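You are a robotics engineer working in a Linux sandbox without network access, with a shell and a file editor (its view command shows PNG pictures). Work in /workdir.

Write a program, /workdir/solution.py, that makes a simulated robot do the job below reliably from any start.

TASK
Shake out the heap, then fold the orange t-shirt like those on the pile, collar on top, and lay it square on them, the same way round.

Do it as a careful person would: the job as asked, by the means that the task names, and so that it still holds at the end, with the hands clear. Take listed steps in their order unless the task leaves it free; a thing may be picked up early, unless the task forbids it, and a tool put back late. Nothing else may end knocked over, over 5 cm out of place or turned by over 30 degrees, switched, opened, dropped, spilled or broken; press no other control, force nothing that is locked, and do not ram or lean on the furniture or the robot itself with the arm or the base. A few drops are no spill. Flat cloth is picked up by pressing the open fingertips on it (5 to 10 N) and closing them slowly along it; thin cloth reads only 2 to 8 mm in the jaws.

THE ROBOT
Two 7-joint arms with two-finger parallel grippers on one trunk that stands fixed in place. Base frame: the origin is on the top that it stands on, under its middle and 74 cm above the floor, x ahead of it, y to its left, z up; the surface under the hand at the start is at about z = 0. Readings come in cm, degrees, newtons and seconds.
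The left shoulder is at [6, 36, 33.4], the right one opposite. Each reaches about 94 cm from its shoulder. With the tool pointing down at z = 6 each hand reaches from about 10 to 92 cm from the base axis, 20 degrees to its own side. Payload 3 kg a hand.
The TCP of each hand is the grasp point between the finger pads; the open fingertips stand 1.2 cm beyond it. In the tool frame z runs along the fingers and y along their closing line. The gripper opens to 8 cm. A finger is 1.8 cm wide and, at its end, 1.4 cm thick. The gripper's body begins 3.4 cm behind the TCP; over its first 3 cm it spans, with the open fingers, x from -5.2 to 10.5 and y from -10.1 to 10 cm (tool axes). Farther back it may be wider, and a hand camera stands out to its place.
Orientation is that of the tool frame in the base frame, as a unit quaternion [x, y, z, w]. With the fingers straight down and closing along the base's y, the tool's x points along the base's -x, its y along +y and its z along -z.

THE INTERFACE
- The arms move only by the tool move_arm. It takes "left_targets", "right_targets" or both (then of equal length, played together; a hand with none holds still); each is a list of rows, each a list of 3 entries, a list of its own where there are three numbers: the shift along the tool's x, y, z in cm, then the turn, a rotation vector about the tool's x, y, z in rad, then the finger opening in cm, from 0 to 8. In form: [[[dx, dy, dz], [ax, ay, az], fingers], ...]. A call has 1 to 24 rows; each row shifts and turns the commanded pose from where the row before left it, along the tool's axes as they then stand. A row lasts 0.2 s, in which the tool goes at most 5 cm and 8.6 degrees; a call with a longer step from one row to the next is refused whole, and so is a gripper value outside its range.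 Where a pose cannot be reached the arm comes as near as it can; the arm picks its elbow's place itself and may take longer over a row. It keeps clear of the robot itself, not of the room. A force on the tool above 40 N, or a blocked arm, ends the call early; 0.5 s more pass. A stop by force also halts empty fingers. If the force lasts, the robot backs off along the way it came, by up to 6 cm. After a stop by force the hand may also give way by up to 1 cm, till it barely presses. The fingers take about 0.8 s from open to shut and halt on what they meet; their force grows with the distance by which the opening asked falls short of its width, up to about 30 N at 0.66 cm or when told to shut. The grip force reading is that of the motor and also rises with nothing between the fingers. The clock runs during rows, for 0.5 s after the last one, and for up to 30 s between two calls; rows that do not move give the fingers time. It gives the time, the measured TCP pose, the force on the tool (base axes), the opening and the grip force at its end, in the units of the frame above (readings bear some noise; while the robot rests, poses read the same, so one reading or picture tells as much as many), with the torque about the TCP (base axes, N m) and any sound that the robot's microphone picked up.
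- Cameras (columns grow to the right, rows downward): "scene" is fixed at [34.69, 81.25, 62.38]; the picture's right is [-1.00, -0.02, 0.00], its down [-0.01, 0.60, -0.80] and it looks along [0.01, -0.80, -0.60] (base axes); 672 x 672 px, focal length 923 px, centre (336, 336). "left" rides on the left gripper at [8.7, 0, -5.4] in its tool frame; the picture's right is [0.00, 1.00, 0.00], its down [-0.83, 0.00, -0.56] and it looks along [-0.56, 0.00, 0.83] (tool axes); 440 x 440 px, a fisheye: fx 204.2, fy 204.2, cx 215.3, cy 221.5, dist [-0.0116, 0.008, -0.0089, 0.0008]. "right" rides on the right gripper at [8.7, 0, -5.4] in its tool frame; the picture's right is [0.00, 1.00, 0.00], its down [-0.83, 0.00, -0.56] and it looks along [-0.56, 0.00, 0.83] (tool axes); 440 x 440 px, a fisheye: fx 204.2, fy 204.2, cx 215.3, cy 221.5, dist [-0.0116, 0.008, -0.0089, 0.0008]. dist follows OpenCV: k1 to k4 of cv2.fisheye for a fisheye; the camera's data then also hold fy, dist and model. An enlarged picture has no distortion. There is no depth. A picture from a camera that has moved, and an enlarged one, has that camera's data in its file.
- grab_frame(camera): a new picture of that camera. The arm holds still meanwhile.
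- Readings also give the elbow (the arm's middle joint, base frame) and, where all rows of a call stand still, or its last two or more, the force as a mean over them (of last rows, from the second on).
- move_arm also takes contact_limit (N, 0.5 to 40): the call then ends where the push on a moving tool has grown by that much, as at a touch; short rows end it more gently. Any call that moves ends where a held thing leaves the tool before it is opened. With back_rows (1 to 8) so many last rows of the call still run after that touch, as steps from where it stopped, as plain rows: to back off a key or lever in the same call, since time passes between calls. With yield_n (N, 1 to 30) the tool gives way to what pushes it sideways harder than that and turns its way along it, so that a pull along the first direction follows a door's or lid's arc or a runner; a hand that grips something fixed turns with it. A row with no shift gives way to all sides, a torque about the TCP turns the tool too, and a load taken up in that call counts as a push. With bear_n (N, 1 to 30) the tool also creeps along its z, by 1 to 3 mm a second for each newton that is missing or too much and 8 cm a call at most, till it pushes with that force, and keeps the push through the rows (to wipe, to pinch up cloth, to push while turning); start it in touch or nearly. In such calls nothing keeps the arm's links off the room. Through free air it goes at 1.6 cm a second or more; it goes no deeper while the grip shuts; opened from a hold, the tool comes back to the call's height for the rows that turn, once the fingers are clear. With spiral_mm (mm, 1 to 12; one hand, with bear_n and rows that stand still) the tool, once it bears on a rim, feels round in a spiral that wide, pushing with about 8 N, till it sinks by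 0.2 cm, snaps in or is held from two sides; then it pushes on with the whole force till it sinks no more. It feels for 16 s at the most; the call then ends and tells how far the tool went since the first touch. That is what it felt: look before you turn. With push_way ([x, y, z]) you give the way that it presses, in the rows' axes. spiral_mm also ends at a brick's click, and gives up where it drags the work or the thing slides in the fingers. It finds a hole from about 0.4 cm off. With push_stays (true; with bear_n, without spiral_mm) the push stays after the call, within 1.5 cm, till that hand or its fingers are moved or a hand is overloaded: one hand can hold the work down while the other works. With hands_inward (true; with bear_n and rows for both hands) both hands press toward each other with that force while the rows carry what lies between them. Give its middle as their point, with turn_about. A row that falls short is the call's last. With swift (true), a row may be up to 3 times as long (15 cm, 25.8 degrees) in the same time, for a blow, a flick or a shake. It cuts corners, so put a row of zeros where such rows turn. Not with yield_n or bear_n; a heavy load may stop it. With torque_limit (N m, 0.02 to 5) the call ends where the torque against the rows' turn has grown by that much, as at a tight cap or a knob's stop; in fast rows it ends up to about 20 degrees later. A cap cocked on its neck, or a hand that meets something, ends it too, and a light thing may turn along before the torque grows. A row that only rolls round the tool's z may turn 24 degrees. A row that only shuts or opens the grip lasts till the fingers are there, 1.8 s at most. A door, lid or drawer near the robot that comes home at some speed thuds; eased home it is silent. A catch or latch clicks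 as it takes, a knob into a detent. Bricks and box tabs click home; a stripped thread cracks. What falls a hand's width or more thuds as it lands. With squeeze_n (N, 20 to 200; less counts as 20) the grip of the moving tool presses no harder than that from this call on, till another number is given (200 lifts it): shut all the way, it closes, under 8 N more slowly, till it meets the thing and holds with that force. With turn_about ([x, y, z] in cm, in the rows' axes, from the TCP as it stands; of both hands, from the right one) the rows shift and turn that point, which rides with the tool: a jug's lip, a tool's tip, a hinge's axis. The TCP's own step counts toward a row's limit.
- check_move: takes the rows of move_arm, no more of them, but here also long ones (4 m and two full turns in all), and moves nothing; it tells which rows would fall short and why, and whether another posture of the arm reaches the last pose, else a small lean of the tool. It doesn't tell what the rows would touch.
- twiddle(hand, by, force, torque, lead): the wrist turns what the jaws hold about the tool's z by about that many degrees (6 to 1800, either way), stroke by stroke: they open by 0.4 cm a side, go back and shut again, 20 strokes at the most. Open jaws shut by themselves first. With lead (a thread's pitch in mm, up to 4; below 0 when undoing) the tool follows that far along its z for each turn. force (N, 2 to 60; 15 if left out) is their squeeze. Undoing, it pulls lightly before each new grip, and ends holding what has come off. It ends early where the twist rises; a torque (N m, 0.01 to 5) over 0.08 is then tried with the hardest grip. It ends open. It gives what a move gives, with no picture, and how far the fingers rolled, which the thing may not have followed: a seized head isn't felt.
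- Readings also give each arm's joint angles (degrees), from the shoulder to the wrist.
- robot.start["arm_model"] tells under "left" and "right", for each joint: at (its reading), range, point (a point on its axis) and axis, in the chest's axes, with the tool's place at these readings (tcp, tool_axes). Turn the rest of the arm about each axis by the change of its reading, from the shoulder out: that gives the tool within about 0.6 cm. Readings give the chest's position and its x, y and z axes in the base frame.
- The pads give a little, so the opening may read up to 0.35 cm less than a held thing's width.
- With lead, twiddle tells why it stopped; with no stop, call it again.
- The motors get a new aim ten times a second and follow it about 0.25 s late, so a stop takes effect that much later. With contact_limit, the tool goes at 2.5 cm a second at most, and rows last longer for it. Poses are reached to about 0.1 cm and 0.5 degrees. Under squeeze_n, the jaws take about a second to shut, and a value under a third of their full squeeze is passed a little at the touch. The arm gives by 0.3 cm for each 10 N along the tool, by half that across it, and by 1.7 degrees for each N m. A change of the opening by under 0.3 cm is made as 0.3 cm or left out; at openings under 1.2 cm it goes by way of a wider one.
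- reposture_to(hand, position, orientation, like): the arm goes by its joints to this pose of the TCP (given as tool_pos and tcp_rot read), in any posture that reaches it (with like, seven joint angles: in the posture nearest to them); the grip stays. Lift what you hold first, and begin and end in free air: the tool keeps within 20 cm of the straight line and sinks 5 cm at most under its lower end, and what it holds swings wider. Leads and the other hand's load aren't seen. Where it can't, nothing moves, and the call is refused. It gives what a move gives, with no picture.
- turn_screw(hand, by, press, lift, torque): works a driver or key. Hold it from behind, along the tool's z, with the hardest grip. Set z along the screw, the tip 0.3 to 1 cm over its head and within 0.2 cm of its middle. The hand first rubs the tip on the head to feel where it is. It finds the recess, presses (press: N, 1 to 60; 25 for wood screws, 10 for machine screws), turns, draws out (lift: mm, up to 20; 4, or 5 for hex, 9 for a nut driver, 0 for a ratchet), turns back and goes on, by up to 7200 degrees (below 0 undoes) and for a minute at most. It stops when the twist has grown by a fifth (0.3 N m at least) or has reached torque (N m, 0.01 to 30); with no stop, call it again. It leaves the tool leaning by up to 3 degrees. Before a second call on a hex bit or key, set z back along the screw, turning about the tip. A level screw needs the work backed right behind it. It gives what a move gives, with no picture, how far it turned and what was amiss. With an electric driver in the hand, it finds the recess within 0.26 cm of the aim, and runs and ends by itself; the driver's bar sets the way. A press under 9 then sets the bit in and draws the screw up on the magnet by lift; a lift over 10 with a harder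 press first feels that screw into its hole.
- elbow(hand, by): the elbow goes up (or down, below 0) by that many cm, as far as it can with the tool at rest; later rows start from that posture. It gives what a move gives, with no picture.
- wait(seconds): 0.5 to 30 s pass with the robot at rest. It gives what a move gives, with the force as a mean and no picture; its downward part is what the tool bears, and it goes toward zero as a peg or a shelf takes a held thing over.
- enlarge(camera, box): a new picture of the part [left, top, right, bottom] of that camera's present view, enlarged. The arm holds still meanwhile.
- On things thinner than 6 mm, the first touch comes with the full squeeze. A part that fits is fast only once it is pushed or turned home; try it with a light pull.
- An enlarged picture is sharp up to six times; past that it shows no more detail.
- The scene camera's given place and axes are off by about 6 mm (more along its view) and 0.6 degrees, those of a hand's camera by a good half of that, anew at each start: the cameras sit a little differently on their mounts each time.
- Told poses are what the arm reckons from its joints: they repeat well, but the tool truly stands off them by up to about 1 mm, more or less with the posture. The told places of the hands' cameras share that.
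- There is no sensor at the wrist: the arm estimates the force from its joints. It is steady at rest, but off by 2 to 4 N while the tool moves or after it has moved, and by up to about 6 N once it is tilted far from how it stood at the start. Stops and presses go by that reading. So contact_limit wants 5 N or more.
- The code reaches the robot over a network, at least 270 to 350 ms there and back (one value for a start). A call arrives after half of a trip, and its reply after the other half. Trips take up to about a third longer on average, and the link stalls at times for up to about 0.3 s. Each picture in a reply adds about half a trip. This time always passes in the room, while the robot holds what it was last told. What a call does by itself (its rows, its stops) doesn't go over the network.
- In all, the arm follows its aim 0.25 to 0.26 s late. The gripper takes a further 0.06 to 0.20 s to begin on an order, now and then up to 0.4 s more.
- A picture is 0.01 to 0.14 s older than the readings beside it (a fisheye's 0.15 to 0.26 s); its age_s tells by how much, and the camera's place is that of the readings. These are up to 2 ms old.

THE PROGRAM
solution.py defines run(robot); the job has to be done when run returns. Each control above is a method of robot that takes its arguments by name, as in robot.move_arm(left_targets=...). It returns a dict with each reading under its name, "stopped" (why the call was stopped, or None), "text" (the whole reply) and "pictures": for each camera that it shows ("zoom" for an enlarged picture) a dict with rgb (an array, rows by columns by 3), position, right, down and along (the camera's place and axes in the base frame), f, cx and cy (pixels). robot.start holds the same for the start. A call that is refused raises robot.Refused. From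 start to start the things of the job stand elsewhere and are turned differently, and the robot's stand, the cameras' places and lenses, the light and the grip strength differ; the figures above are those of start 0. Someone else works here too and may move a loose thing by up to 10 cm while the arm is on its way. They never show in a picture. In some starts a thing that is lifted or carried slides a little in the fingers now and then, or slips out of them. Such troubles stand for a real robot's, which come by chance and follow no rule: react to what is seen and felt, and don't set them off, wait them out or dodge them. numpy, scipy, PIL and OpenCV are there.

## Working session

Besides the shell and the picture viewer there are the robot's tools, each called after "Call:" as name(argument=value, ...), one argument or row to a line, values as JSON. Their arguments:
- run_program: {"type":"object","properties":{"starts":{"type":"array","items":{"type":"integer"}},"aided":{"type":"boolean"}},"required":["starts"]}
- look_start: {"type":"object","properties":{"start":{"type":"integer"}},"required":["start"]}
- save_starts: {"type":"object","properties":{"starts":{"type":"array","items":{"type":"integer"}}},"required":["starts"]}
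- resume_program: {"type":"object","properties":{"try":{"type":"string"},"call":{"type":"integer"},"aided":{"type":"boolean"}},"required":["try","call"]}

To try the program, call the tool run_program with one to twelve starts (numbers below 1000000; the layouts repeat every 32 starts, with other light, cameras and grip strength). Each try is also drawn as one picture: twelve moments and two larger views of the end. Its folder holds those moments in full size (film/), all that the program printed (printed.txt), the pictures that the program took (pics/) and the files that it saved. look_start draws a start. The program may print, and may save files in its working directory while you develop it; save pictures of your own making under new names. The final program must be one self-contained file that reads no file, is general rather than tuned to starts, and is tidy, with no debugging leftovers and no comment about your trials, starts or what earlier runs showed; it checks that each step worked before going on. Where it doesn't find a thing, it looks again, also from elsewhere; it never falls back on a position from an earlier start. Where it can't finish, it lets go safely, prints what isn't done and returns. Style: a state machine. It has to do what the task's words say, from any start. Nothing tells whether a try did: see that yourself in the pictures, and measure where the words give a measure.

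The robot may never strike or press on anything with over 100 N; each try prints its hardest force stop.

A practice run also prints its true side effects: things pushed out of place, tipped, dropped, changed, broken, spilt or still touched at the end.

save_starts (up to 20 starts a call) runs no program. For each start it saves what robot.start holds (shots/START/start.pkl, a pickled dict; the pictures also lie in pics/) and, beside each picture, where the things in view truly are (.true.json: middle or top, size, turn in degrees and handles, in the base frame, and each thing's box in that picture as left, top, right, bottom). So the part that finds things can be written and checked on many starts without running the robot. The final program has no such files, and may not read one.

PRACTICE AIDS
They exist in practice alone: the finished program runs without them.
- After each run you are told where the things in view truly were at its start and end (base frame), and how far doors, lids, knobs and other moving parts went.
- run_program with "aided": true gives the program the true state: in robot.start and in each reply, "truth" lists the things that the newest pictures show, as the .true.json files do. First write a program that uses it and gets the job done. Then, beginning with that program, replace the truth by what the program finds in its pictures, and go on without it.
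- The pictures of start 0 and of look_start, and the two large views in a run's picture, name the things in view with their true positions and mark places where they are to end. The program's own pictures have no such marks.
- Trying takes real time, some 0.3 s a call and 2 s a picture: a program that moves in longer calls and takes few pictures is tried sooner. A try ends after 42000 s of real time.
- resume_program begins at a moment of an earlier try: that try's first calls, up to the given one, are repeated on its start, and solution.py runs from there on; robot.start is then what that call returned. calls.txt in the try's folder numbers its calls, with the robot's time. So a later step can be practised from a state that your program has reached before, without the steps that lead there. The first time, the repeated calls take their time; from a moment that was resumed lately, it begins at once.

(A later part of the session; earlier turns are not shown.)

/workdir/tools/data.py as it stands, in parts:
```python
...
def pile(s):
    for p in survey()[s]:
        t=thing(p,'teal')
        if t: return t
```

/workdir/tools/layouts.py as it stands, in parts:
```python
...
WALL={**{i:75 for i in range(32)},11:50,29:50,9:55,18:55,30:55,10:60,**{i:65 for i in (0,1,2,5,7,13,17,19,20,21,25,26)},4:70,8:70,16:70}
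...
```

```bash
cd /workdir; ls runs; cat tools/rows.py tools/final.py tools/raw.py tools/load.py tools/data.py; ls runs/013_start22
```

```text
002_start1
004_start0
005_start0
006_start0
007_start0
007_start16
007_start29
007_start6
008_start1
008_start10
008_start11
008_start12
008_start13
008_start2
008_start3
008_start4
008_start5
008_start7
008_start8
008_start9
009_start0
010_start0
011_start0
011_start14
011_start15
011_start16
011_start17
011_start18
011_start19
011_start20
011_start21
011_start6
012_start22
012_start23
012_start24
012_start25
012_start26
012_start27
012_start28
012_start29
012_start30
012_start31
013_start0
013_start1
013_start14
013_start16
013_start17
013_start19
013_start22
013_start27
013_start3
013_start4
013_start6
013_start7
014_start22
015_start22
016_start22
017_start22
018_start22
019_start22
020_start22
# rows.py RUN [starts...] : one row of plan views (zoom pics) per start -> viz/a.png
import sys,glob,re,pickle,numpy as np,cv2
sys.path.insert(0,'/workdir/tools')
from geo import *
run=sys.argv[1]; starts=[int(a) for a in sys.argv[2:] if a.isdigit()]
opt=dict(a.split('=') for a in sys.argv[2:] if '=' in a)
s=float(opt.get('s',3.2)); tags=opt.get('tags','').split(',') if 'tags' in opt else None
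x0,x1,y0,y1=[int(v) for v in opt.get('box','5,75,-35,50').split(',')]
z=float(opt.get('z',0.6)); per=int(opt.get('per',7))
dirs=sorted(glob.glob(f'/workdir/runs/{run}_start*'),key=lambda d:int(d.split('start')[1]))
rows=[]
for d in dirs:
    st=int(d.split('start')[1])
    if starts and st not in starts: continue
    try: P=pickle.load(open(d+'/pics.pkl','rb'))
    except Exception: continue
    ims=[]
    for k,p in enumerate(P):
        last=k+1==len(P) or P[k+1]['call']!=p['call']+1
        if not (p['zoom'] or (last and p['tag']!='survey' and opt.get('all'))): continue
        if tags and p['tag'] not in tags: continue
        im=grid(top(p,z,x0,x1,y0,y1,s),x0,x1,y0,y1,s) if opt.get('grid','1')=='1' else top(p,z,x0,x1,y0,y1,s)
        cv2.putText(im,f"{st} {p['tag']}@{p['call']}",(3,im.shape[0]-6),0,0.5,(255,255,255),1)
        ims.append(im)
    ims=ims[int(opt.get('skip',0)):]
    if opt.get('flow'): rows+=ims
    elif ims: rows.append(ims[-per:] if opt.get('tail') else ims[:per])
if opt.get('flow'): rows=[rows[i:i+per] for i in range(0,len(rows),per)]
n=max(map(len,rows)); blank=np.zeros_like(rows[0][0])
out=np.vstack([np.hstack(r+[blank]*(n-len(r))) for r in rows])
cv2.imwrite('/workdir/viz/a.png',out[...,::-1]);print(out.shape)
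# final.py RUN.. : last look at the pile, redrawn from above, with the pile's true outline (white), +-2.5 (grey) and true corners
import sys,glob,pickle,numpy as np,cv2
sys.path.insert(0,'/workdir/tools')
from geo import *
opt=dict(a.split('=') for a in sys.argv[1:] if '=' in a); s=float(opt.get('s',14)); per=int(opt.get('per',4)); z=float(opt.get('z',6.0))
ims=[]
for run in [a for a in sys.argv[1:] if '=' not in a]:
  for d in sorted(glob.glob(f'/workdir/runs/{run}*'),key=lambda d:int(d.split('start')[1])):
    try: P=[p for p in pickle.load(open(d+'/pics.pkl','rb')) if p['tag'] in('check','adjust') and p['cam']=='right']
    except Exception: continue
    P=[p for p in P if p['zoom']] or P
    for p in (P if opt.get('all') else P[-1:]):
        import data
        st=int(d.split('start')[1]); T=data.thing(p,'teal') or data.pile(st%32); O=data.thing(p,'orange')
        c=np.array(T['centre'][:2]); a=np.radians(T['yaw']+90); f=np.array([np.cos(a),np.sin(a)]); l=np.array([-f[1],f[0]])
        u=16-np.arange(int(32*s))/s; v=15-np.arange(int(30*s))/s; U,V=np.meshgrid(u,v,indexing='ij')
        X=c+U[...,None]*f+V[...,None]*l
        uu,vv=project(p,np.dstack([X,np.full_like(U,z)])); im=cv2.remap(p['rgb'],uu.astype('f4'),vv.astype('f4'),cv2.INTER_LINEAR)
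        px=lambda a,b:(int((15-b)*s),int((16-a)*s))
        for g,col in((0,(255,255,255)),(2.5,(140,140,140)),(-2.5,(140,140,140))):
            cv2.rectangle(im,px(11.45+g,9.45+g),px(-11.45-g,-9.45-g),col,1)
        if O:
            for k,q in enumerate(O['own_corners']+[O['neck']]):
                r=np.array(q[:2])-c; cv2.circle(im,px(r@f,r@l),3,(0,255,255),-1); cv2.putText(im,'HHSSN'[k]+'%.1f'%q[2],px(r@f,r@l),0,.4,(0,255,255),1)
        cv2.putText(im,d.split('/')[-1]+f"@{p['call']}"+(f" top {O['top_z']}" if O else ''),(3,im.shape[0]-6),0,.5,(255,255,0),1); ims.append(im)
while len(ims)>per and len(ims)%per: ims.append(0*ims[0])
out=np.vstack([np.hstack(ims[i:i+per]) for i in range(0,len(ims),per)])
cv2.imwrite('/workdir/viz/a.png',out[...,::-1]);print(out.shape)
# raw.py RUNDIR [idx...] : raw pictures of a run side by side -> viz/a.png
import sys,pickle,glob,numpy as np,cv2
d=sorted(glob.glob('/workdir/runs/*'))[-1] if sys.argv[1]=='-' else '/workdir/runs/'+sys.argv[1]
try: P=pickle.load(open(d+'/pics.pkl','rb'))
except Exception: P=[]
opt=dict(a.split('=') for a in sys.argv[2:] if '=' in a)
idx=[int(a) for a in sys.argv[2:] if '=' not in a] or range(len(P))
n=int(opt.get('px',440)); per=int(opt.get('per',4)); ims=[]
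for i in idx:
    p=P[i]
    if 'cam' in opt and p['cam'] not in opt['cam'].split(','): continue
    im=cv2.resize(p['rgb'],(n,n),interpolation=cv2.INTER_AREA if n<len(p['rgb']) else cv2.INTER_CUBIC)
    cv2.putText(im,f"{i} {p['cam']} {p['tag']}@{p['call']}",(3,n-6),0,0.5,(255,255,0),1); ims.append(im)
while len(ims)%per and len(ims)>per: ims.append(0*ims[0])
out=np.vstack([np.hstack(ims[i:i+per]) for i in range(0,len(ims),per)])
cv2.imwrite('/workdir/viz/a.png',out[...,::-1]);print(out.shape)
import glob,types,sys
sys.path.insert(0,'/workdir/tools')
def source(): return ''.join(open(f).read() for f in sorted(glob.glob('/workdir/src/[a-z]_*.py')))
S=types.ModuleType('sol');sys.modules['sol']=S;exec(compile(source(),'sol','exec'),S.__dict__)
import pickle,glob,re
def survey():
    out={}
    for f in glob.glob('/workdir/runs/008_*/pics.pkl')+glob.glob('/workdir/runs/01[12]_*/pics.pkl'):
        out[int(re.search(r'start(\d+)',f).group(1))]=pickle.load(open(f,'rb'))
    return dict(sorted(out.items()))
def start(s): return pickle.load(open(f'/workdir/shots/{s}/start.pkl','rb'))
def thing(p,key):
    for t in p.get('truth') or []:
        if key in t['name']: return t
def pile(s):
    for p in survey()[s]:
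        t=thing(p,'teal')
        if t: return t
calls.txt
film
film.png
log.txt
notes.txt
pics
pics.pkl
printed.txt
solution.py
state0.pkl
state15.pkl
state18.pkl
state25.pkl
state28.pkl
state36.pkl
state39.pkl
state49.pkl
state5.pkl
state60.pkl
state8.pkl
```

```bash
cd /workdir; python3 tools/rows.py 013 0 1 3 4 6 7 s=3.0 per=7 grid=0
```

```text
(1260, 1530, 3)
```

View /workdir/viz/a.png

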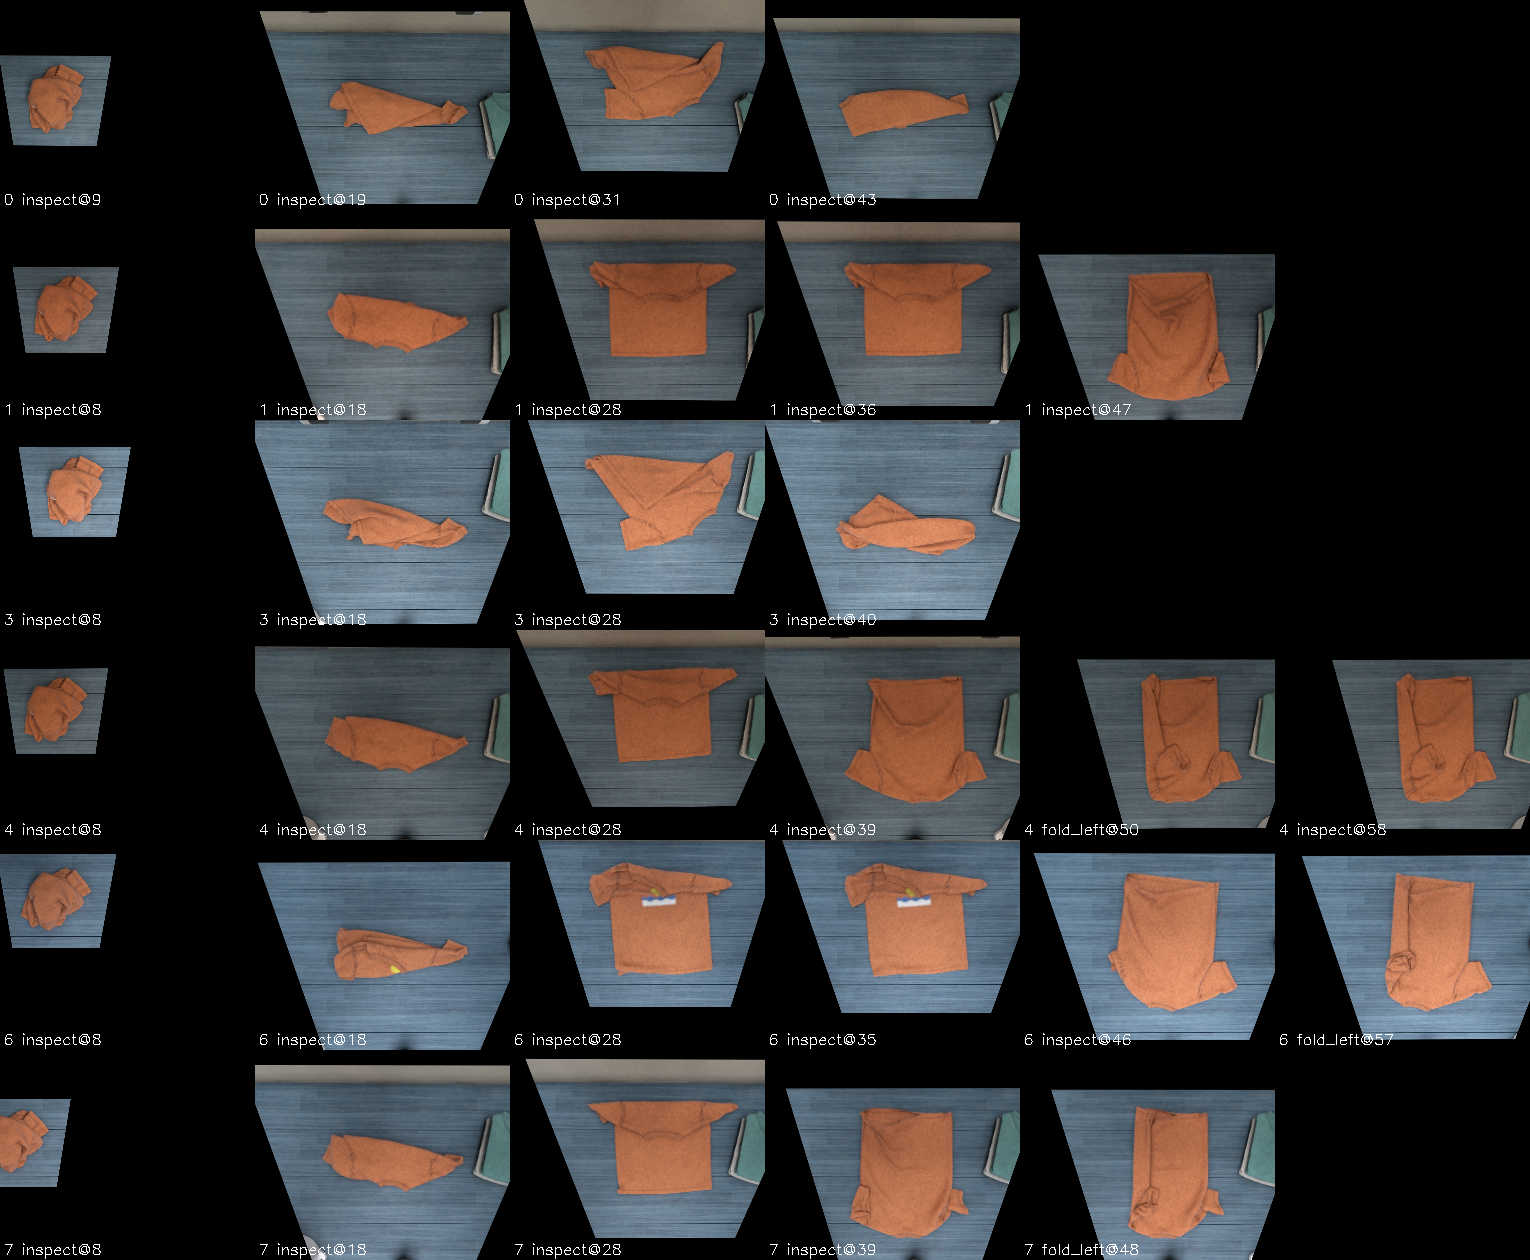

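```bash
cd /workdir; python3 tools/rows.py 013 14 16 17 19 22 27 s=3.0 per=7 grid=0; cat runs/013_start22/log.txt | cut -c1-220; cat runs/013_start22/notes.txt
```

```text
(1260, 1530, 3)
1 survey move_arm t=3.7 n=11 L(36.0,20.1,38.0) g7.99 Fz-0.3 E(-7,32,63) R(36.1,-29.9,38.0) g7.99 Fz0.9 E(-6,-42,63)  
4 survey move_arm t=6.6 n=2 L(36.0,19.9,38.0) g7.99 Fz-0.7 E(-7,32,63) R(37.9,-32.1,38.0) g7.99 Fz1.8 E(-5,-42,63)  
6 inspect move_arm t=10.1 n=6 L(51.2,33.1,38.0) g7.99 Fz-1.8 E(8,34,66) R(36.0,-20.0,38.0) g7.99 Fz2.4 E(-4,-41,64)  
9 hang move_arm t=13.6 n=7 L(56.0,27.8,13.0) g3.0 Fz0.1 E(23,36,61) R(36.1,-21.9,38.0) g7.99 Fz1.3 E(-4,-41,64)  
10 hang move_arm t=15.8 n=3 L(56.1,27.8,2.3) g3.0 Fz-0.1 E(30,37,55) R(36.1,-22.0,38.0) g7.99 Fz1.4 E(-4,-41,64)  
11 hang move_arm t=19.2 n=7 L(55.9,27.9,1.6) g0.37 Fz7.0 E(30,37,55) R(36.1,-22.0,38.0) g7.99 Fz1.4 E(-4,-41,64)  
12 hang move_arm t=22.9 n=14 L(38.1,18.1,56.9) g0.33 Fz-2.6 E(-5,33,64) R(36.1,-22.0,38.0) g7.99 Fz0.4 E(-4,-41,64)  
13 hang move_arm t=25.3 n=8 L(38.0,18.0,57.1) g0.33 Fz-1.5 E(-5,33,64) R(36.1,-22.0,38.0) g7.99 Fz0.0 E(-4,-41,64)  
14 hang move_arm t=29.6 n=17 L(37.8,-18.0,2.9) g0.33 Fz1.5 E(28,19,51) R(36.1,-22.0,38.0) g7.99 Fz0.1 E(-4,-41,64)  
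15 hang move_arm t=32.4 n=8 L(38.1,-18.0,12.1) g3.55 Fz-0.6 E(27,22,54) R(36.1,-22.0,38.0) g7.99 Fz0.2 E(-4,-41,64)  
16 inspect move_arm t=35.9 n=13 L(42.0,4.1,37.9) g7.99 Fz-0.4 E(7,32,66) R(35.9,-22.9,38.0) g7.99 Fz1.3 E(-7,-42,63)  
19 shake_open move_arm t=41.5 n=17 L(37.8,23.3,12.9) g4.0 Fz0.0 E(9,34,66) R(37.8,-18.3,12.9) g4.0 Fz0.6 E(11,-34,66)  
20 shake_open move_arm t=43.0 n=3 L(37.9,23.3,2.3) g4.0 Fz-1.3 E(22,30,61) R(37.8,-18.3,2.3) g4.0 Fz0.8 E(20,-26,61)  
21 shake_open move_arm t=46.9 n=7 L(38.0,23.3,1.5) g0.41 Fz13.9 E(23,30,61) R(37.8,-18.2,1.4) g0.44 Fz7.7 E(21,-25,60)  
22 shake_open move_arm t=50.1 n=12 L(35.9,20.9,49.8) g0.41 Fz-2.2 E(-9,37,63) R(35.9,-21.0,49.8) g0.44 Fz0.4 E(-3,-48,62)  
23 shake_open move_arm t=52.5 n=8 L(36.0,20.9,50.1) g0.41 Fz-2.2 E(-8,37,63) R(36.0,-21.0,50.0) g0.44 Fz0.4 E(-3,-48,62)  
24 shake_open move_arm t=56.2 n=14 L(60.0,21.2,6.9) g0.41 Fz-0.7 E(28,33,57) R(59.9,-21.1,6.9) g0.44 Fz0.2 E(25,-24,57)  
25 shake_open move_arm t=59.0 n=8 L(60.0,21.1,16.0) g3.48 Fz-2.6 E(23,34,61) R(59.9,-21.1,16.0) g3.48 Fz1.4 E(21,-27,61)  
26 inspect move_arm t=63.3 n=17 L(49.0,-0.0,37.9) g7.96 Fz-0.3 E(15,30,64) R(36.0,-26.8,38.0) g7.96 Fz0.9 E(-4,-46,63)  
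29 turn_over move_arm t=68.9 n=17 L(34.3,14.2,12.8) g3.48 Fz-0.4 E(10,32,66) R(34.8,-12.9,13.0) g3.48 Fz1.6 E(12,-34,65)  
30 turn_over move_arm t=70.3 n=3 L(34.4,14.2,2.3) g3.48 Fz-0.1 E(21,27,61) R(34.6,-12.9,2.3) g3.48 Fz0.4 E(17,-22,61)  
31 turn_over move_arm t=73.9 n=7 L(34.4,14.3,1.4) g0.22 Fz13.3 E(21,26,60) R(34.7,-12.7,1.5) g0.3 Fz8.4 E(18,-21,60)  
32 turn_over move_arm t=77.5 n=13 L(32.1,13.6,53.8) g0.22 Fz-1.9 E(-6,40,63) R(32.3,-13.7,53.8) g0.3 Fz-0.2 E(3,-49,63)  
33 turn_over move_arm t=80.0 n=8 L(32.1,13.5,54.0) g0.22 Fz-2.1 E(-6,40,64) R(31.9,-13.4,54.0) g0.3 Fz-0.5 E(3,-50,63)  
34 turn_over move_arm t=82.4 n=8 L(20.0,13.5,45.0) g0.22 Fz-1.9 E(-15,45,57) R(20.0,-13.6,45.0) g0.3 Fz2.2 E(-1,-56,58)  
35 turn_over move_arm t=86.7 n=17 L(60.1,13.6,2.7) g0.22 Fz-1.0 E(30,29,54) R(60.1,-13.6,2.6) g0.3 Fz0.4 E(26,-19,53)  
36 turn_over move_arm t=89.4 n=8 L(60.0,13.5,11.6) g3.55 Fz-1.5 E(26,30,59) R(60.0,-13.6,11.6) g3.48 Fz-0.7 E(22,-22,58)  
37 inspect move_arm t=94.1 n=19 L(43.9,0.1,37.9) g7.99 Fz-2.4 E(11,31,65) R(36.0,-26.8,38.1) g7.99 Fz-0.4 E(-2,-50,62)  
40 fold_left move_arm t=99.3 n=16 L(52.0,7.0,25.5) g5.59 Fz-1.0 E(15,31,64) R(33.1,-3.0,25.7) g5.59 Fz1.6 E(7,-37,66)  
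41 fold_left move_arm t=103.2 n=15 L(60.0,14.0,13.1) g3.51 Fz1.0 E(26,32,59) R(30.0,21.1,13.4) g3.48 Fz1.2 E(14,-16,58)  
42 fold_left move_arm t=104.6 n=3 L(60.1,14.1,2.4) g3.51 Fz-0.7 E(31,30,54) R(30.2,21.1,2.4) g3.48 Fz0.7 E(16,-11,52)  
43 fold_left move_arm t=106.8 n=7 L(60.1,12.5,1.4) g0.18 Fz7.5 E(32,30,53) R(30.2,19.5,1.5) g0.22 Fz6.6 E(16,-12,52)  
44 fold_left move_arm t=109.6 n=10 L(60.3,4.7,2.1) g0.18 Fz0.0 E(32,27,51) R(31.4,-5.4,2.3) g0.22 Fz1.2 E(17,-21,60)  
45 fold_left move_arm t=112.4 n=8 L(60.4,4.7,11.5) g3.0 Fz-1.4 E(28,28,56) R(31.5,-5.2,11.5) g3.03 Fz0.2 E(12,-29,65)  
46 fold_left move_arm t=116.5 n=16 L(53.1,-0.4,25.5) g5.7 Fz-0.5 E(21,27,61) R(33.6,-18.8,25.5) g5.62 Fz0.0 E(1,-44,65)  
47 fold_left move_arm t=120.3 n=15 L(45.6,-5.4,38.0) g7.99 Fz-0.9 E(15,28,64) R(35.9,-32.6,38.1) g7.99 Fz0.3 E(-6,-47,62)  
50 fold_right move_arm t=126.4 n=16 L(38.6,-14.6,25.6) g5.59 Fz-1.0 E(16,25,62) R(48.8,-23.7,25.5) g5.59 Fz2.5 E(16,-34,64)  
51 fold_right move_arm t=130.5 n=16 L(31.7,-23.7,13.1) g3.48 Fz-1.3 E(22,17,55) R(61.5,-15.0,13.0) g3.51 Fz0.6 E(22,-19,56)  
52 fold_right move_arm t=131.9 n=3 L(31.8,-23.6,2.3) g3.48 Fz-0.9 E(24,14,49) R(61.5,-14.7,2.3) g3.51 Fz1.6 E(25,-16,50)  
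53 fold_right move_arm t=134.2 n=7 L(31.6,-22.2,1.5) g0.18 Fz6.8 E(24,14,49) R(61.3,-13.2,1.6) g0.15 Fz5.0 E(25,-15,49)  
54 fold_right move_arm t=136.6 n=8 L(30.8,0.1,2.2) g0.18 Fz0.6 E(23,24,59) R(61.0,-6.6,2.4) g0.15 Fz0.8 E(24,-13,49)  
55 fold_right move_arm t=149.4 n=8 L(30.8,-0.2,11.4) g2.96 Fz-1.8 E(16,28,64) R(61.2,-6.6,11.4) g3.03 Fz0.6 E(21,-15,54)  
56 fold_right move_arm t=153.8 n=16 L(38.2,-0.9,25.4) g5.66 Fz-1.2 E(11,30,65) R(48.5,-17.6,25.5) g5.62 Fz0.3 E(13,-37,65)  
57 fold_right move_arm t=157.6 n=15 L(45.6,-1.7,38.1) g7.96 Fz-1.0 E(14,30,65) R(35.9,-28.6,38.1) g7.99 Fz0.6 E(-0,-56,58)  
58 fold_right elbow t=159.3 n=0 L(45.6,-1.7,38.1) g7.96 Fz-1.2 E(14,30,65) R(36.0,-28.5,38.1) g7.99 Fz0.8 E(-5,-46,62)  
== survey call 0 t 0 real 0
   open 0.21 top 10.6
== inspect call 5 t 6.6 real 28
   open 0.21 top 10.6
== hang call 8 t 10.1 real 40
   open 0.21 top 10.6
== inspect call 15 t 32.4 real 1123
   open 0.38 top 4.7
== shake_open call 18 t 35.9 real 1139
   open 0.38 top 4.7
== inspect call 25 t 59.0 real 2069
   hem Hem(middle=([33.5,  0.7]), up=([1., 0.]), width=(31.12), error=(0.53))
   spread Spread(top=([64.2,  0.5]), down=([-1.,  0.]), length=30.79, misfit=1.51)
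   open 0.7 top 2.3
== turn_over call 28 t 63.3 real 2085
   open 0.7 top 2.3
== inspect call 36 t 89.4 real 2764
   hem Hem(middle=([62.9, -0.3]), up=([-1. , -0.1]), width=(30.60), error=(1.52))
   spread Spread(top=([19.7, -2.5]), down=([1. , 0.1]), length=43.26, misfit=0.63)
   open 0.96 top 2.8
== fold_left call 39 t 94.1 real 2787
   spread Spread(top=([19.9, -2.5]), down=([1., 0.]), length=43.15, misfit=0.68)
   open 0.71 top 3.3
== fold_right call 49 t 120.3 real 3160
   spread Spread(top=([20.1, -2.8]), down=([1., 0.]), length=42.82, misfit=0.59)
   open 0.54 top 3.5
== fold_hem call 60 t 159.3 real 3913
```

View /workdir/viz/a.png

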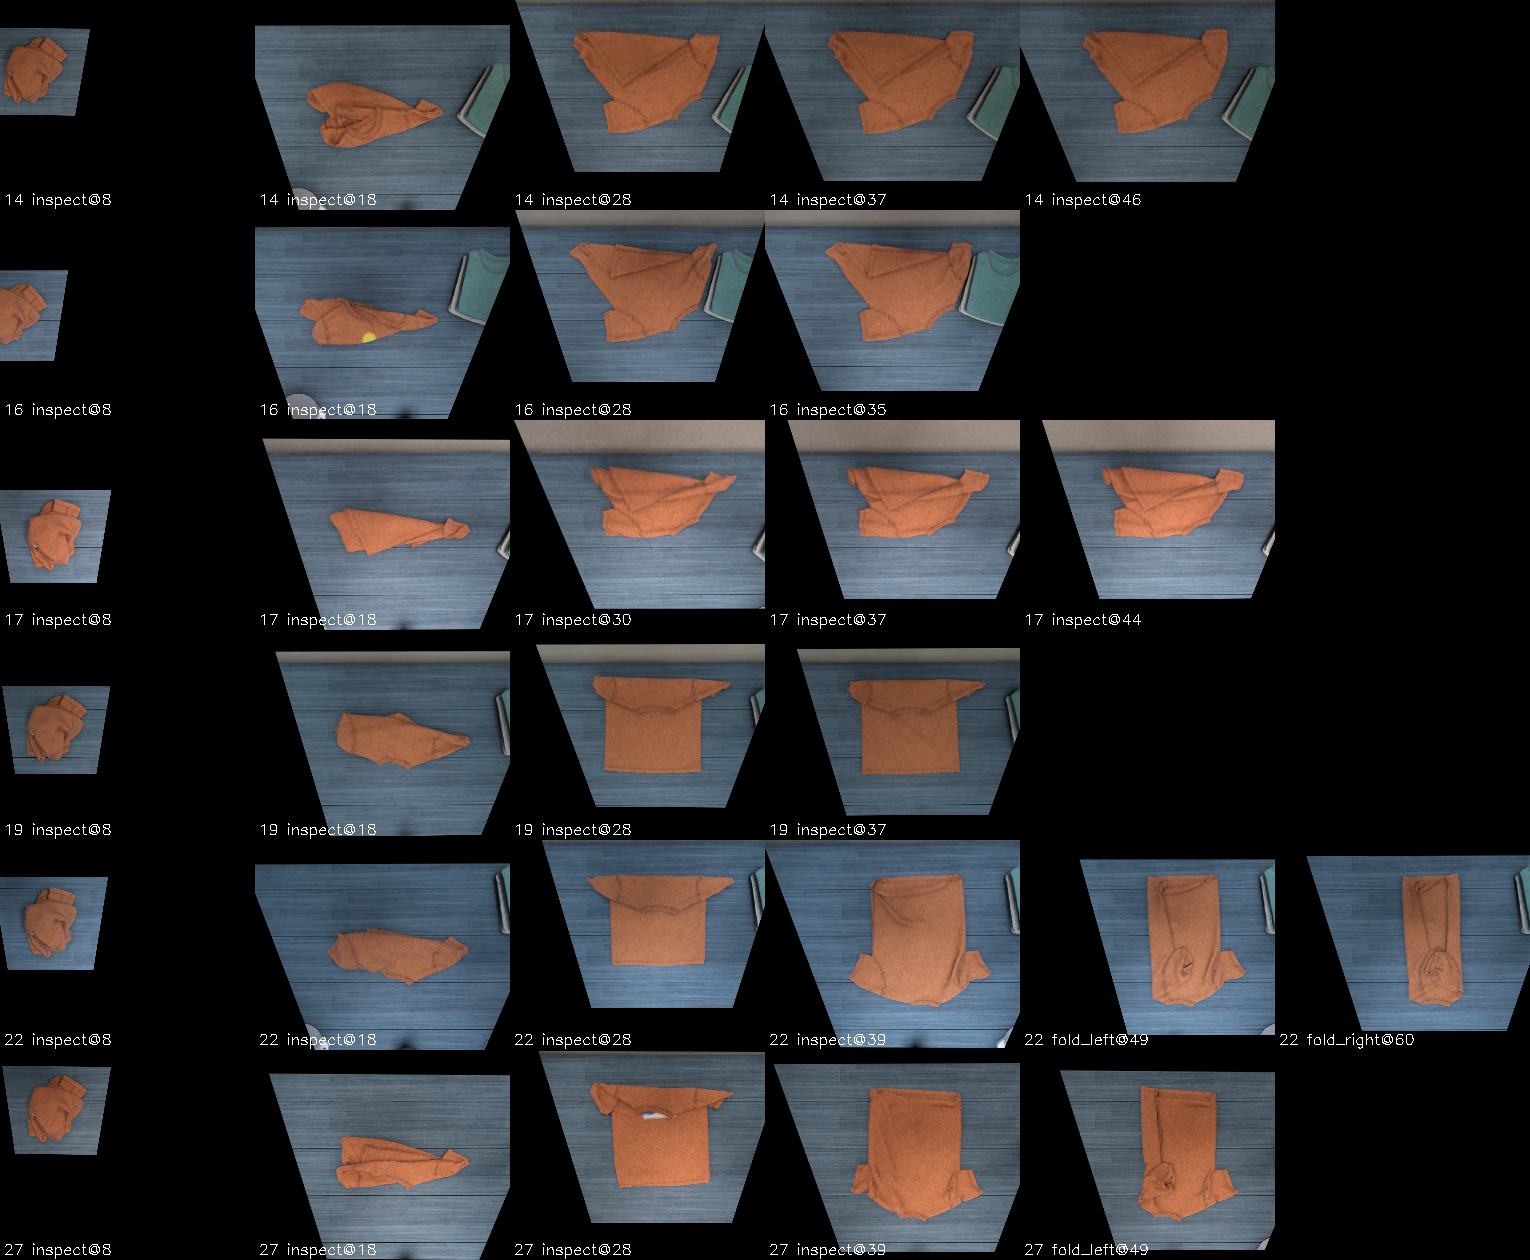

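```bash
cd /workdir; python3 tools/rows.py 013 22 4 7 27 s=8 per=4 grid=0 skip=3 flow=1 box=8,68,-28,28; cat runs/013_start*/printed.txt | cut -c1-200 | grep -v '^survey@'; cat tools/layouts.py | head -8; cd tools; python3 - <<'E'
from data import *; from layouts import WALL
import numpy as np
for s in range(32):
    try: T=pile(s); c=np.array(T['centre'][:2]); a=np.radians(T['yaw']+90)
    except Exception: print(s,'?'); continue
    f=np.array([np.cos(a),np.sin(a)]); l=np.array([-f[1],f[0]])
    L,R=c-8*f+6.7*l,c-8*f-6.7*l
    print(s,WALL[s],c.round(1),round(T['yaw']+90),'L',L.round(0),'R',R.round(0),'dR %.0f dL %.0f'%(np.linalg.norm(R-[6,-36]),np.linalg.norm(L-[6,36])),'far %.0f'%(WALL[s]-max((c+11.4*f+k*9.4*l)[0] for k in(1,-1))),'left edge %.0f'%max((c+j*11.4*f+9.4*l)[1] for j in(1,-1)))
E
```

```text
(1440, 1792, 3)
turn_over: a pinch came up empty
hang: the right hand has no room for its next move
hang: the right hand has no room for its next move
hang: the right hand has no room for its next move
hang: the right hand has no room for its next move
hang: the right hand has no room for its next move
hang: the right hand has no room for its next move
turn_over: stopped in row 3 (left hand): the held thing left the tool; the commanded pose is now the measured one
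fold_right: a hand did not get to its place
turn_over: a pinch came up empty
import json,glob,numpy as np
WALL={**{i:75 for i in range(32)},11:50,29:50,9:55,18:55,30:55,10:60,**{i:65 for i in (0,1,2,5,7,13,17,19,20,21,25,26)},4:70,8:70,16:70}
def things(s):
    T={}
    for f in glob.glob(f'/workdir/shots/{s}/pics/*.true.json'):
        for t in json.load(open(f))['things']: T[t['name']]=t
    return T
if __name__=='__main__':
0 65 [ 34.3 -35.7] 10 L [ 25. -30.] R [ 28. -44.] dR 23 dL 69 far 18 left edge -24
1 65 [ 31.7 -38. ] -2 L [ 24. -31.] R [ 23. -44.] dR 19 dL 69 far 22 left edge -28
2 65 [ 39.4 -37.8] 24 L [ 29. -35.] R [ 35. -47.] dR 31 dL 75 far 11 left edge -25
3 75 [ 52.4 -36.4] -13 L [ 46. -28.] R [ 43. -41.] dR 37 dL 76 far 9 left edge -25
4 70 [ 42.1 -37.2] -10 L [ 35. -29.] R [ 33. -42.] dR 28 dL 72 far 15 left edge -26
5 65 [ 37.4 -44.1] -9 L [ 31. -36.] R [ 28. -49.] dR 26 dL 76 far 15 left edge -33
6 75 [ 35.5 -45.3] 12 L [ 26. -40.] R [ 29. -54.] dR 29 dL 79 far 26 left edge -34
7 65 [ 42.3 -34.1] -14 L [ 36. -26.] R [ 33. -39.] dR 27 dL 69 far 9 left edge -22
8 70 [ 30.9 -36. ] 19 L [ 21. -32.] R [ 26. -45.] dR 21 dL 70 far 25 left edge -23
9 55 [ 30.9 -42.1] 20 L [ 21. -39.] R [ 26. -51.] dR 25 dL 76 far 10 left edge -29
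10 60 [ 33.1 -36.6] 19 L [ 23. -33.] R [ 28. -46.] dR 24 dL 71 far 13 left edge -24
11 50 [ 28.6 -42.2] -27 L [ 25. -33.] R [ 18. -45.] dR 15 dL 71 far 7 left edge -29
12 ?
13 65 [ 38. -35.] 8 L [ 29. -29.] R [ 31. -43.] dR 26 dL 69 far 14 left edge -24
14 75 [ 41.  -29.4] -32 L [ 38. -19.] R [ 31. -31.] dR 25 dL 64 far 19 left edge -15
15 75 [ 38.7 -40.7] 28 L [ 28. -39.] R [ 35. -50.] dR 32 dL 78 far 22 left edge -27
16 70 [ 49.1 -26.2] -15 L [ 43. -18.] R [ 40. -31.] dR 34 dL 65 far 7 left edge -14
17 65 [ 36.6 -43.4] -29 L [ 33. -34.] R [ 26. -45.] dR 22 dL 75 far 14 left edge -30
18 55 [ 32.9 -31. ] 9 L [ 24. -26.] R [ 26. -39.] dR 20 dL 64 far 9 left edge -20
19 65 [ 45.7 -39.9] 9 L [ 37. -35.] R [ 39. -48.] dR 35 dL 77 far 7 left edge -29
20 65 [ 36.  -43.6] 9 L [ 27. -38.] R [ 29. -51.] dR 28 dL 77 far 16 left edge -33
21 65 [ 32.8 -34.4] 15 L [ 23. -30.] R [ 27. -43.] dR 22 dL 68 far 19 left edge -22
22 ?
23 75 [ 39.6 -39.3] -10 L [ 33. -31.] R [ 31. -45.] dR 26 dL 72 far 23 left edge -28
24 75 [ 39.1 -37.8] -32 L [ 36. -28.] R [ 29. -39.] dR 23 dL 71 far 21 left edge -24
25 65 [ 35.7 -37. ] 20 L [ 26. -33.] R [ 30. -46.] dR 26 dL 72 far 15 left edge -24
26 65 [ 34.7 -42.3] -19 L [ 29. -33.] R [ 25. -46.] dR 21 dL 73 far 16 left edge -30
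27 ?
28 75 [ 47.  -35.8] -18 L [ 41. -27.] R [ 37. -40.] dR 32 dL 72 far 14 left edge -23
29 50 [ 33.2 -42.5] -9 L [ 26. -35.] R [ 24. -48.] dR 22 dL 74 far 4 left edge -31
30 55 [ 30.2 -25.6] -23 L [ 25. -16.] R [ 20. -29.] dR 16 dL 56 far 11 left edge -12
31 75 [ 41.6 -35. ] 19 L [ 32. -31.] R [ 36. -44.] dR 31 dL 72 far 20 left edge -22
```

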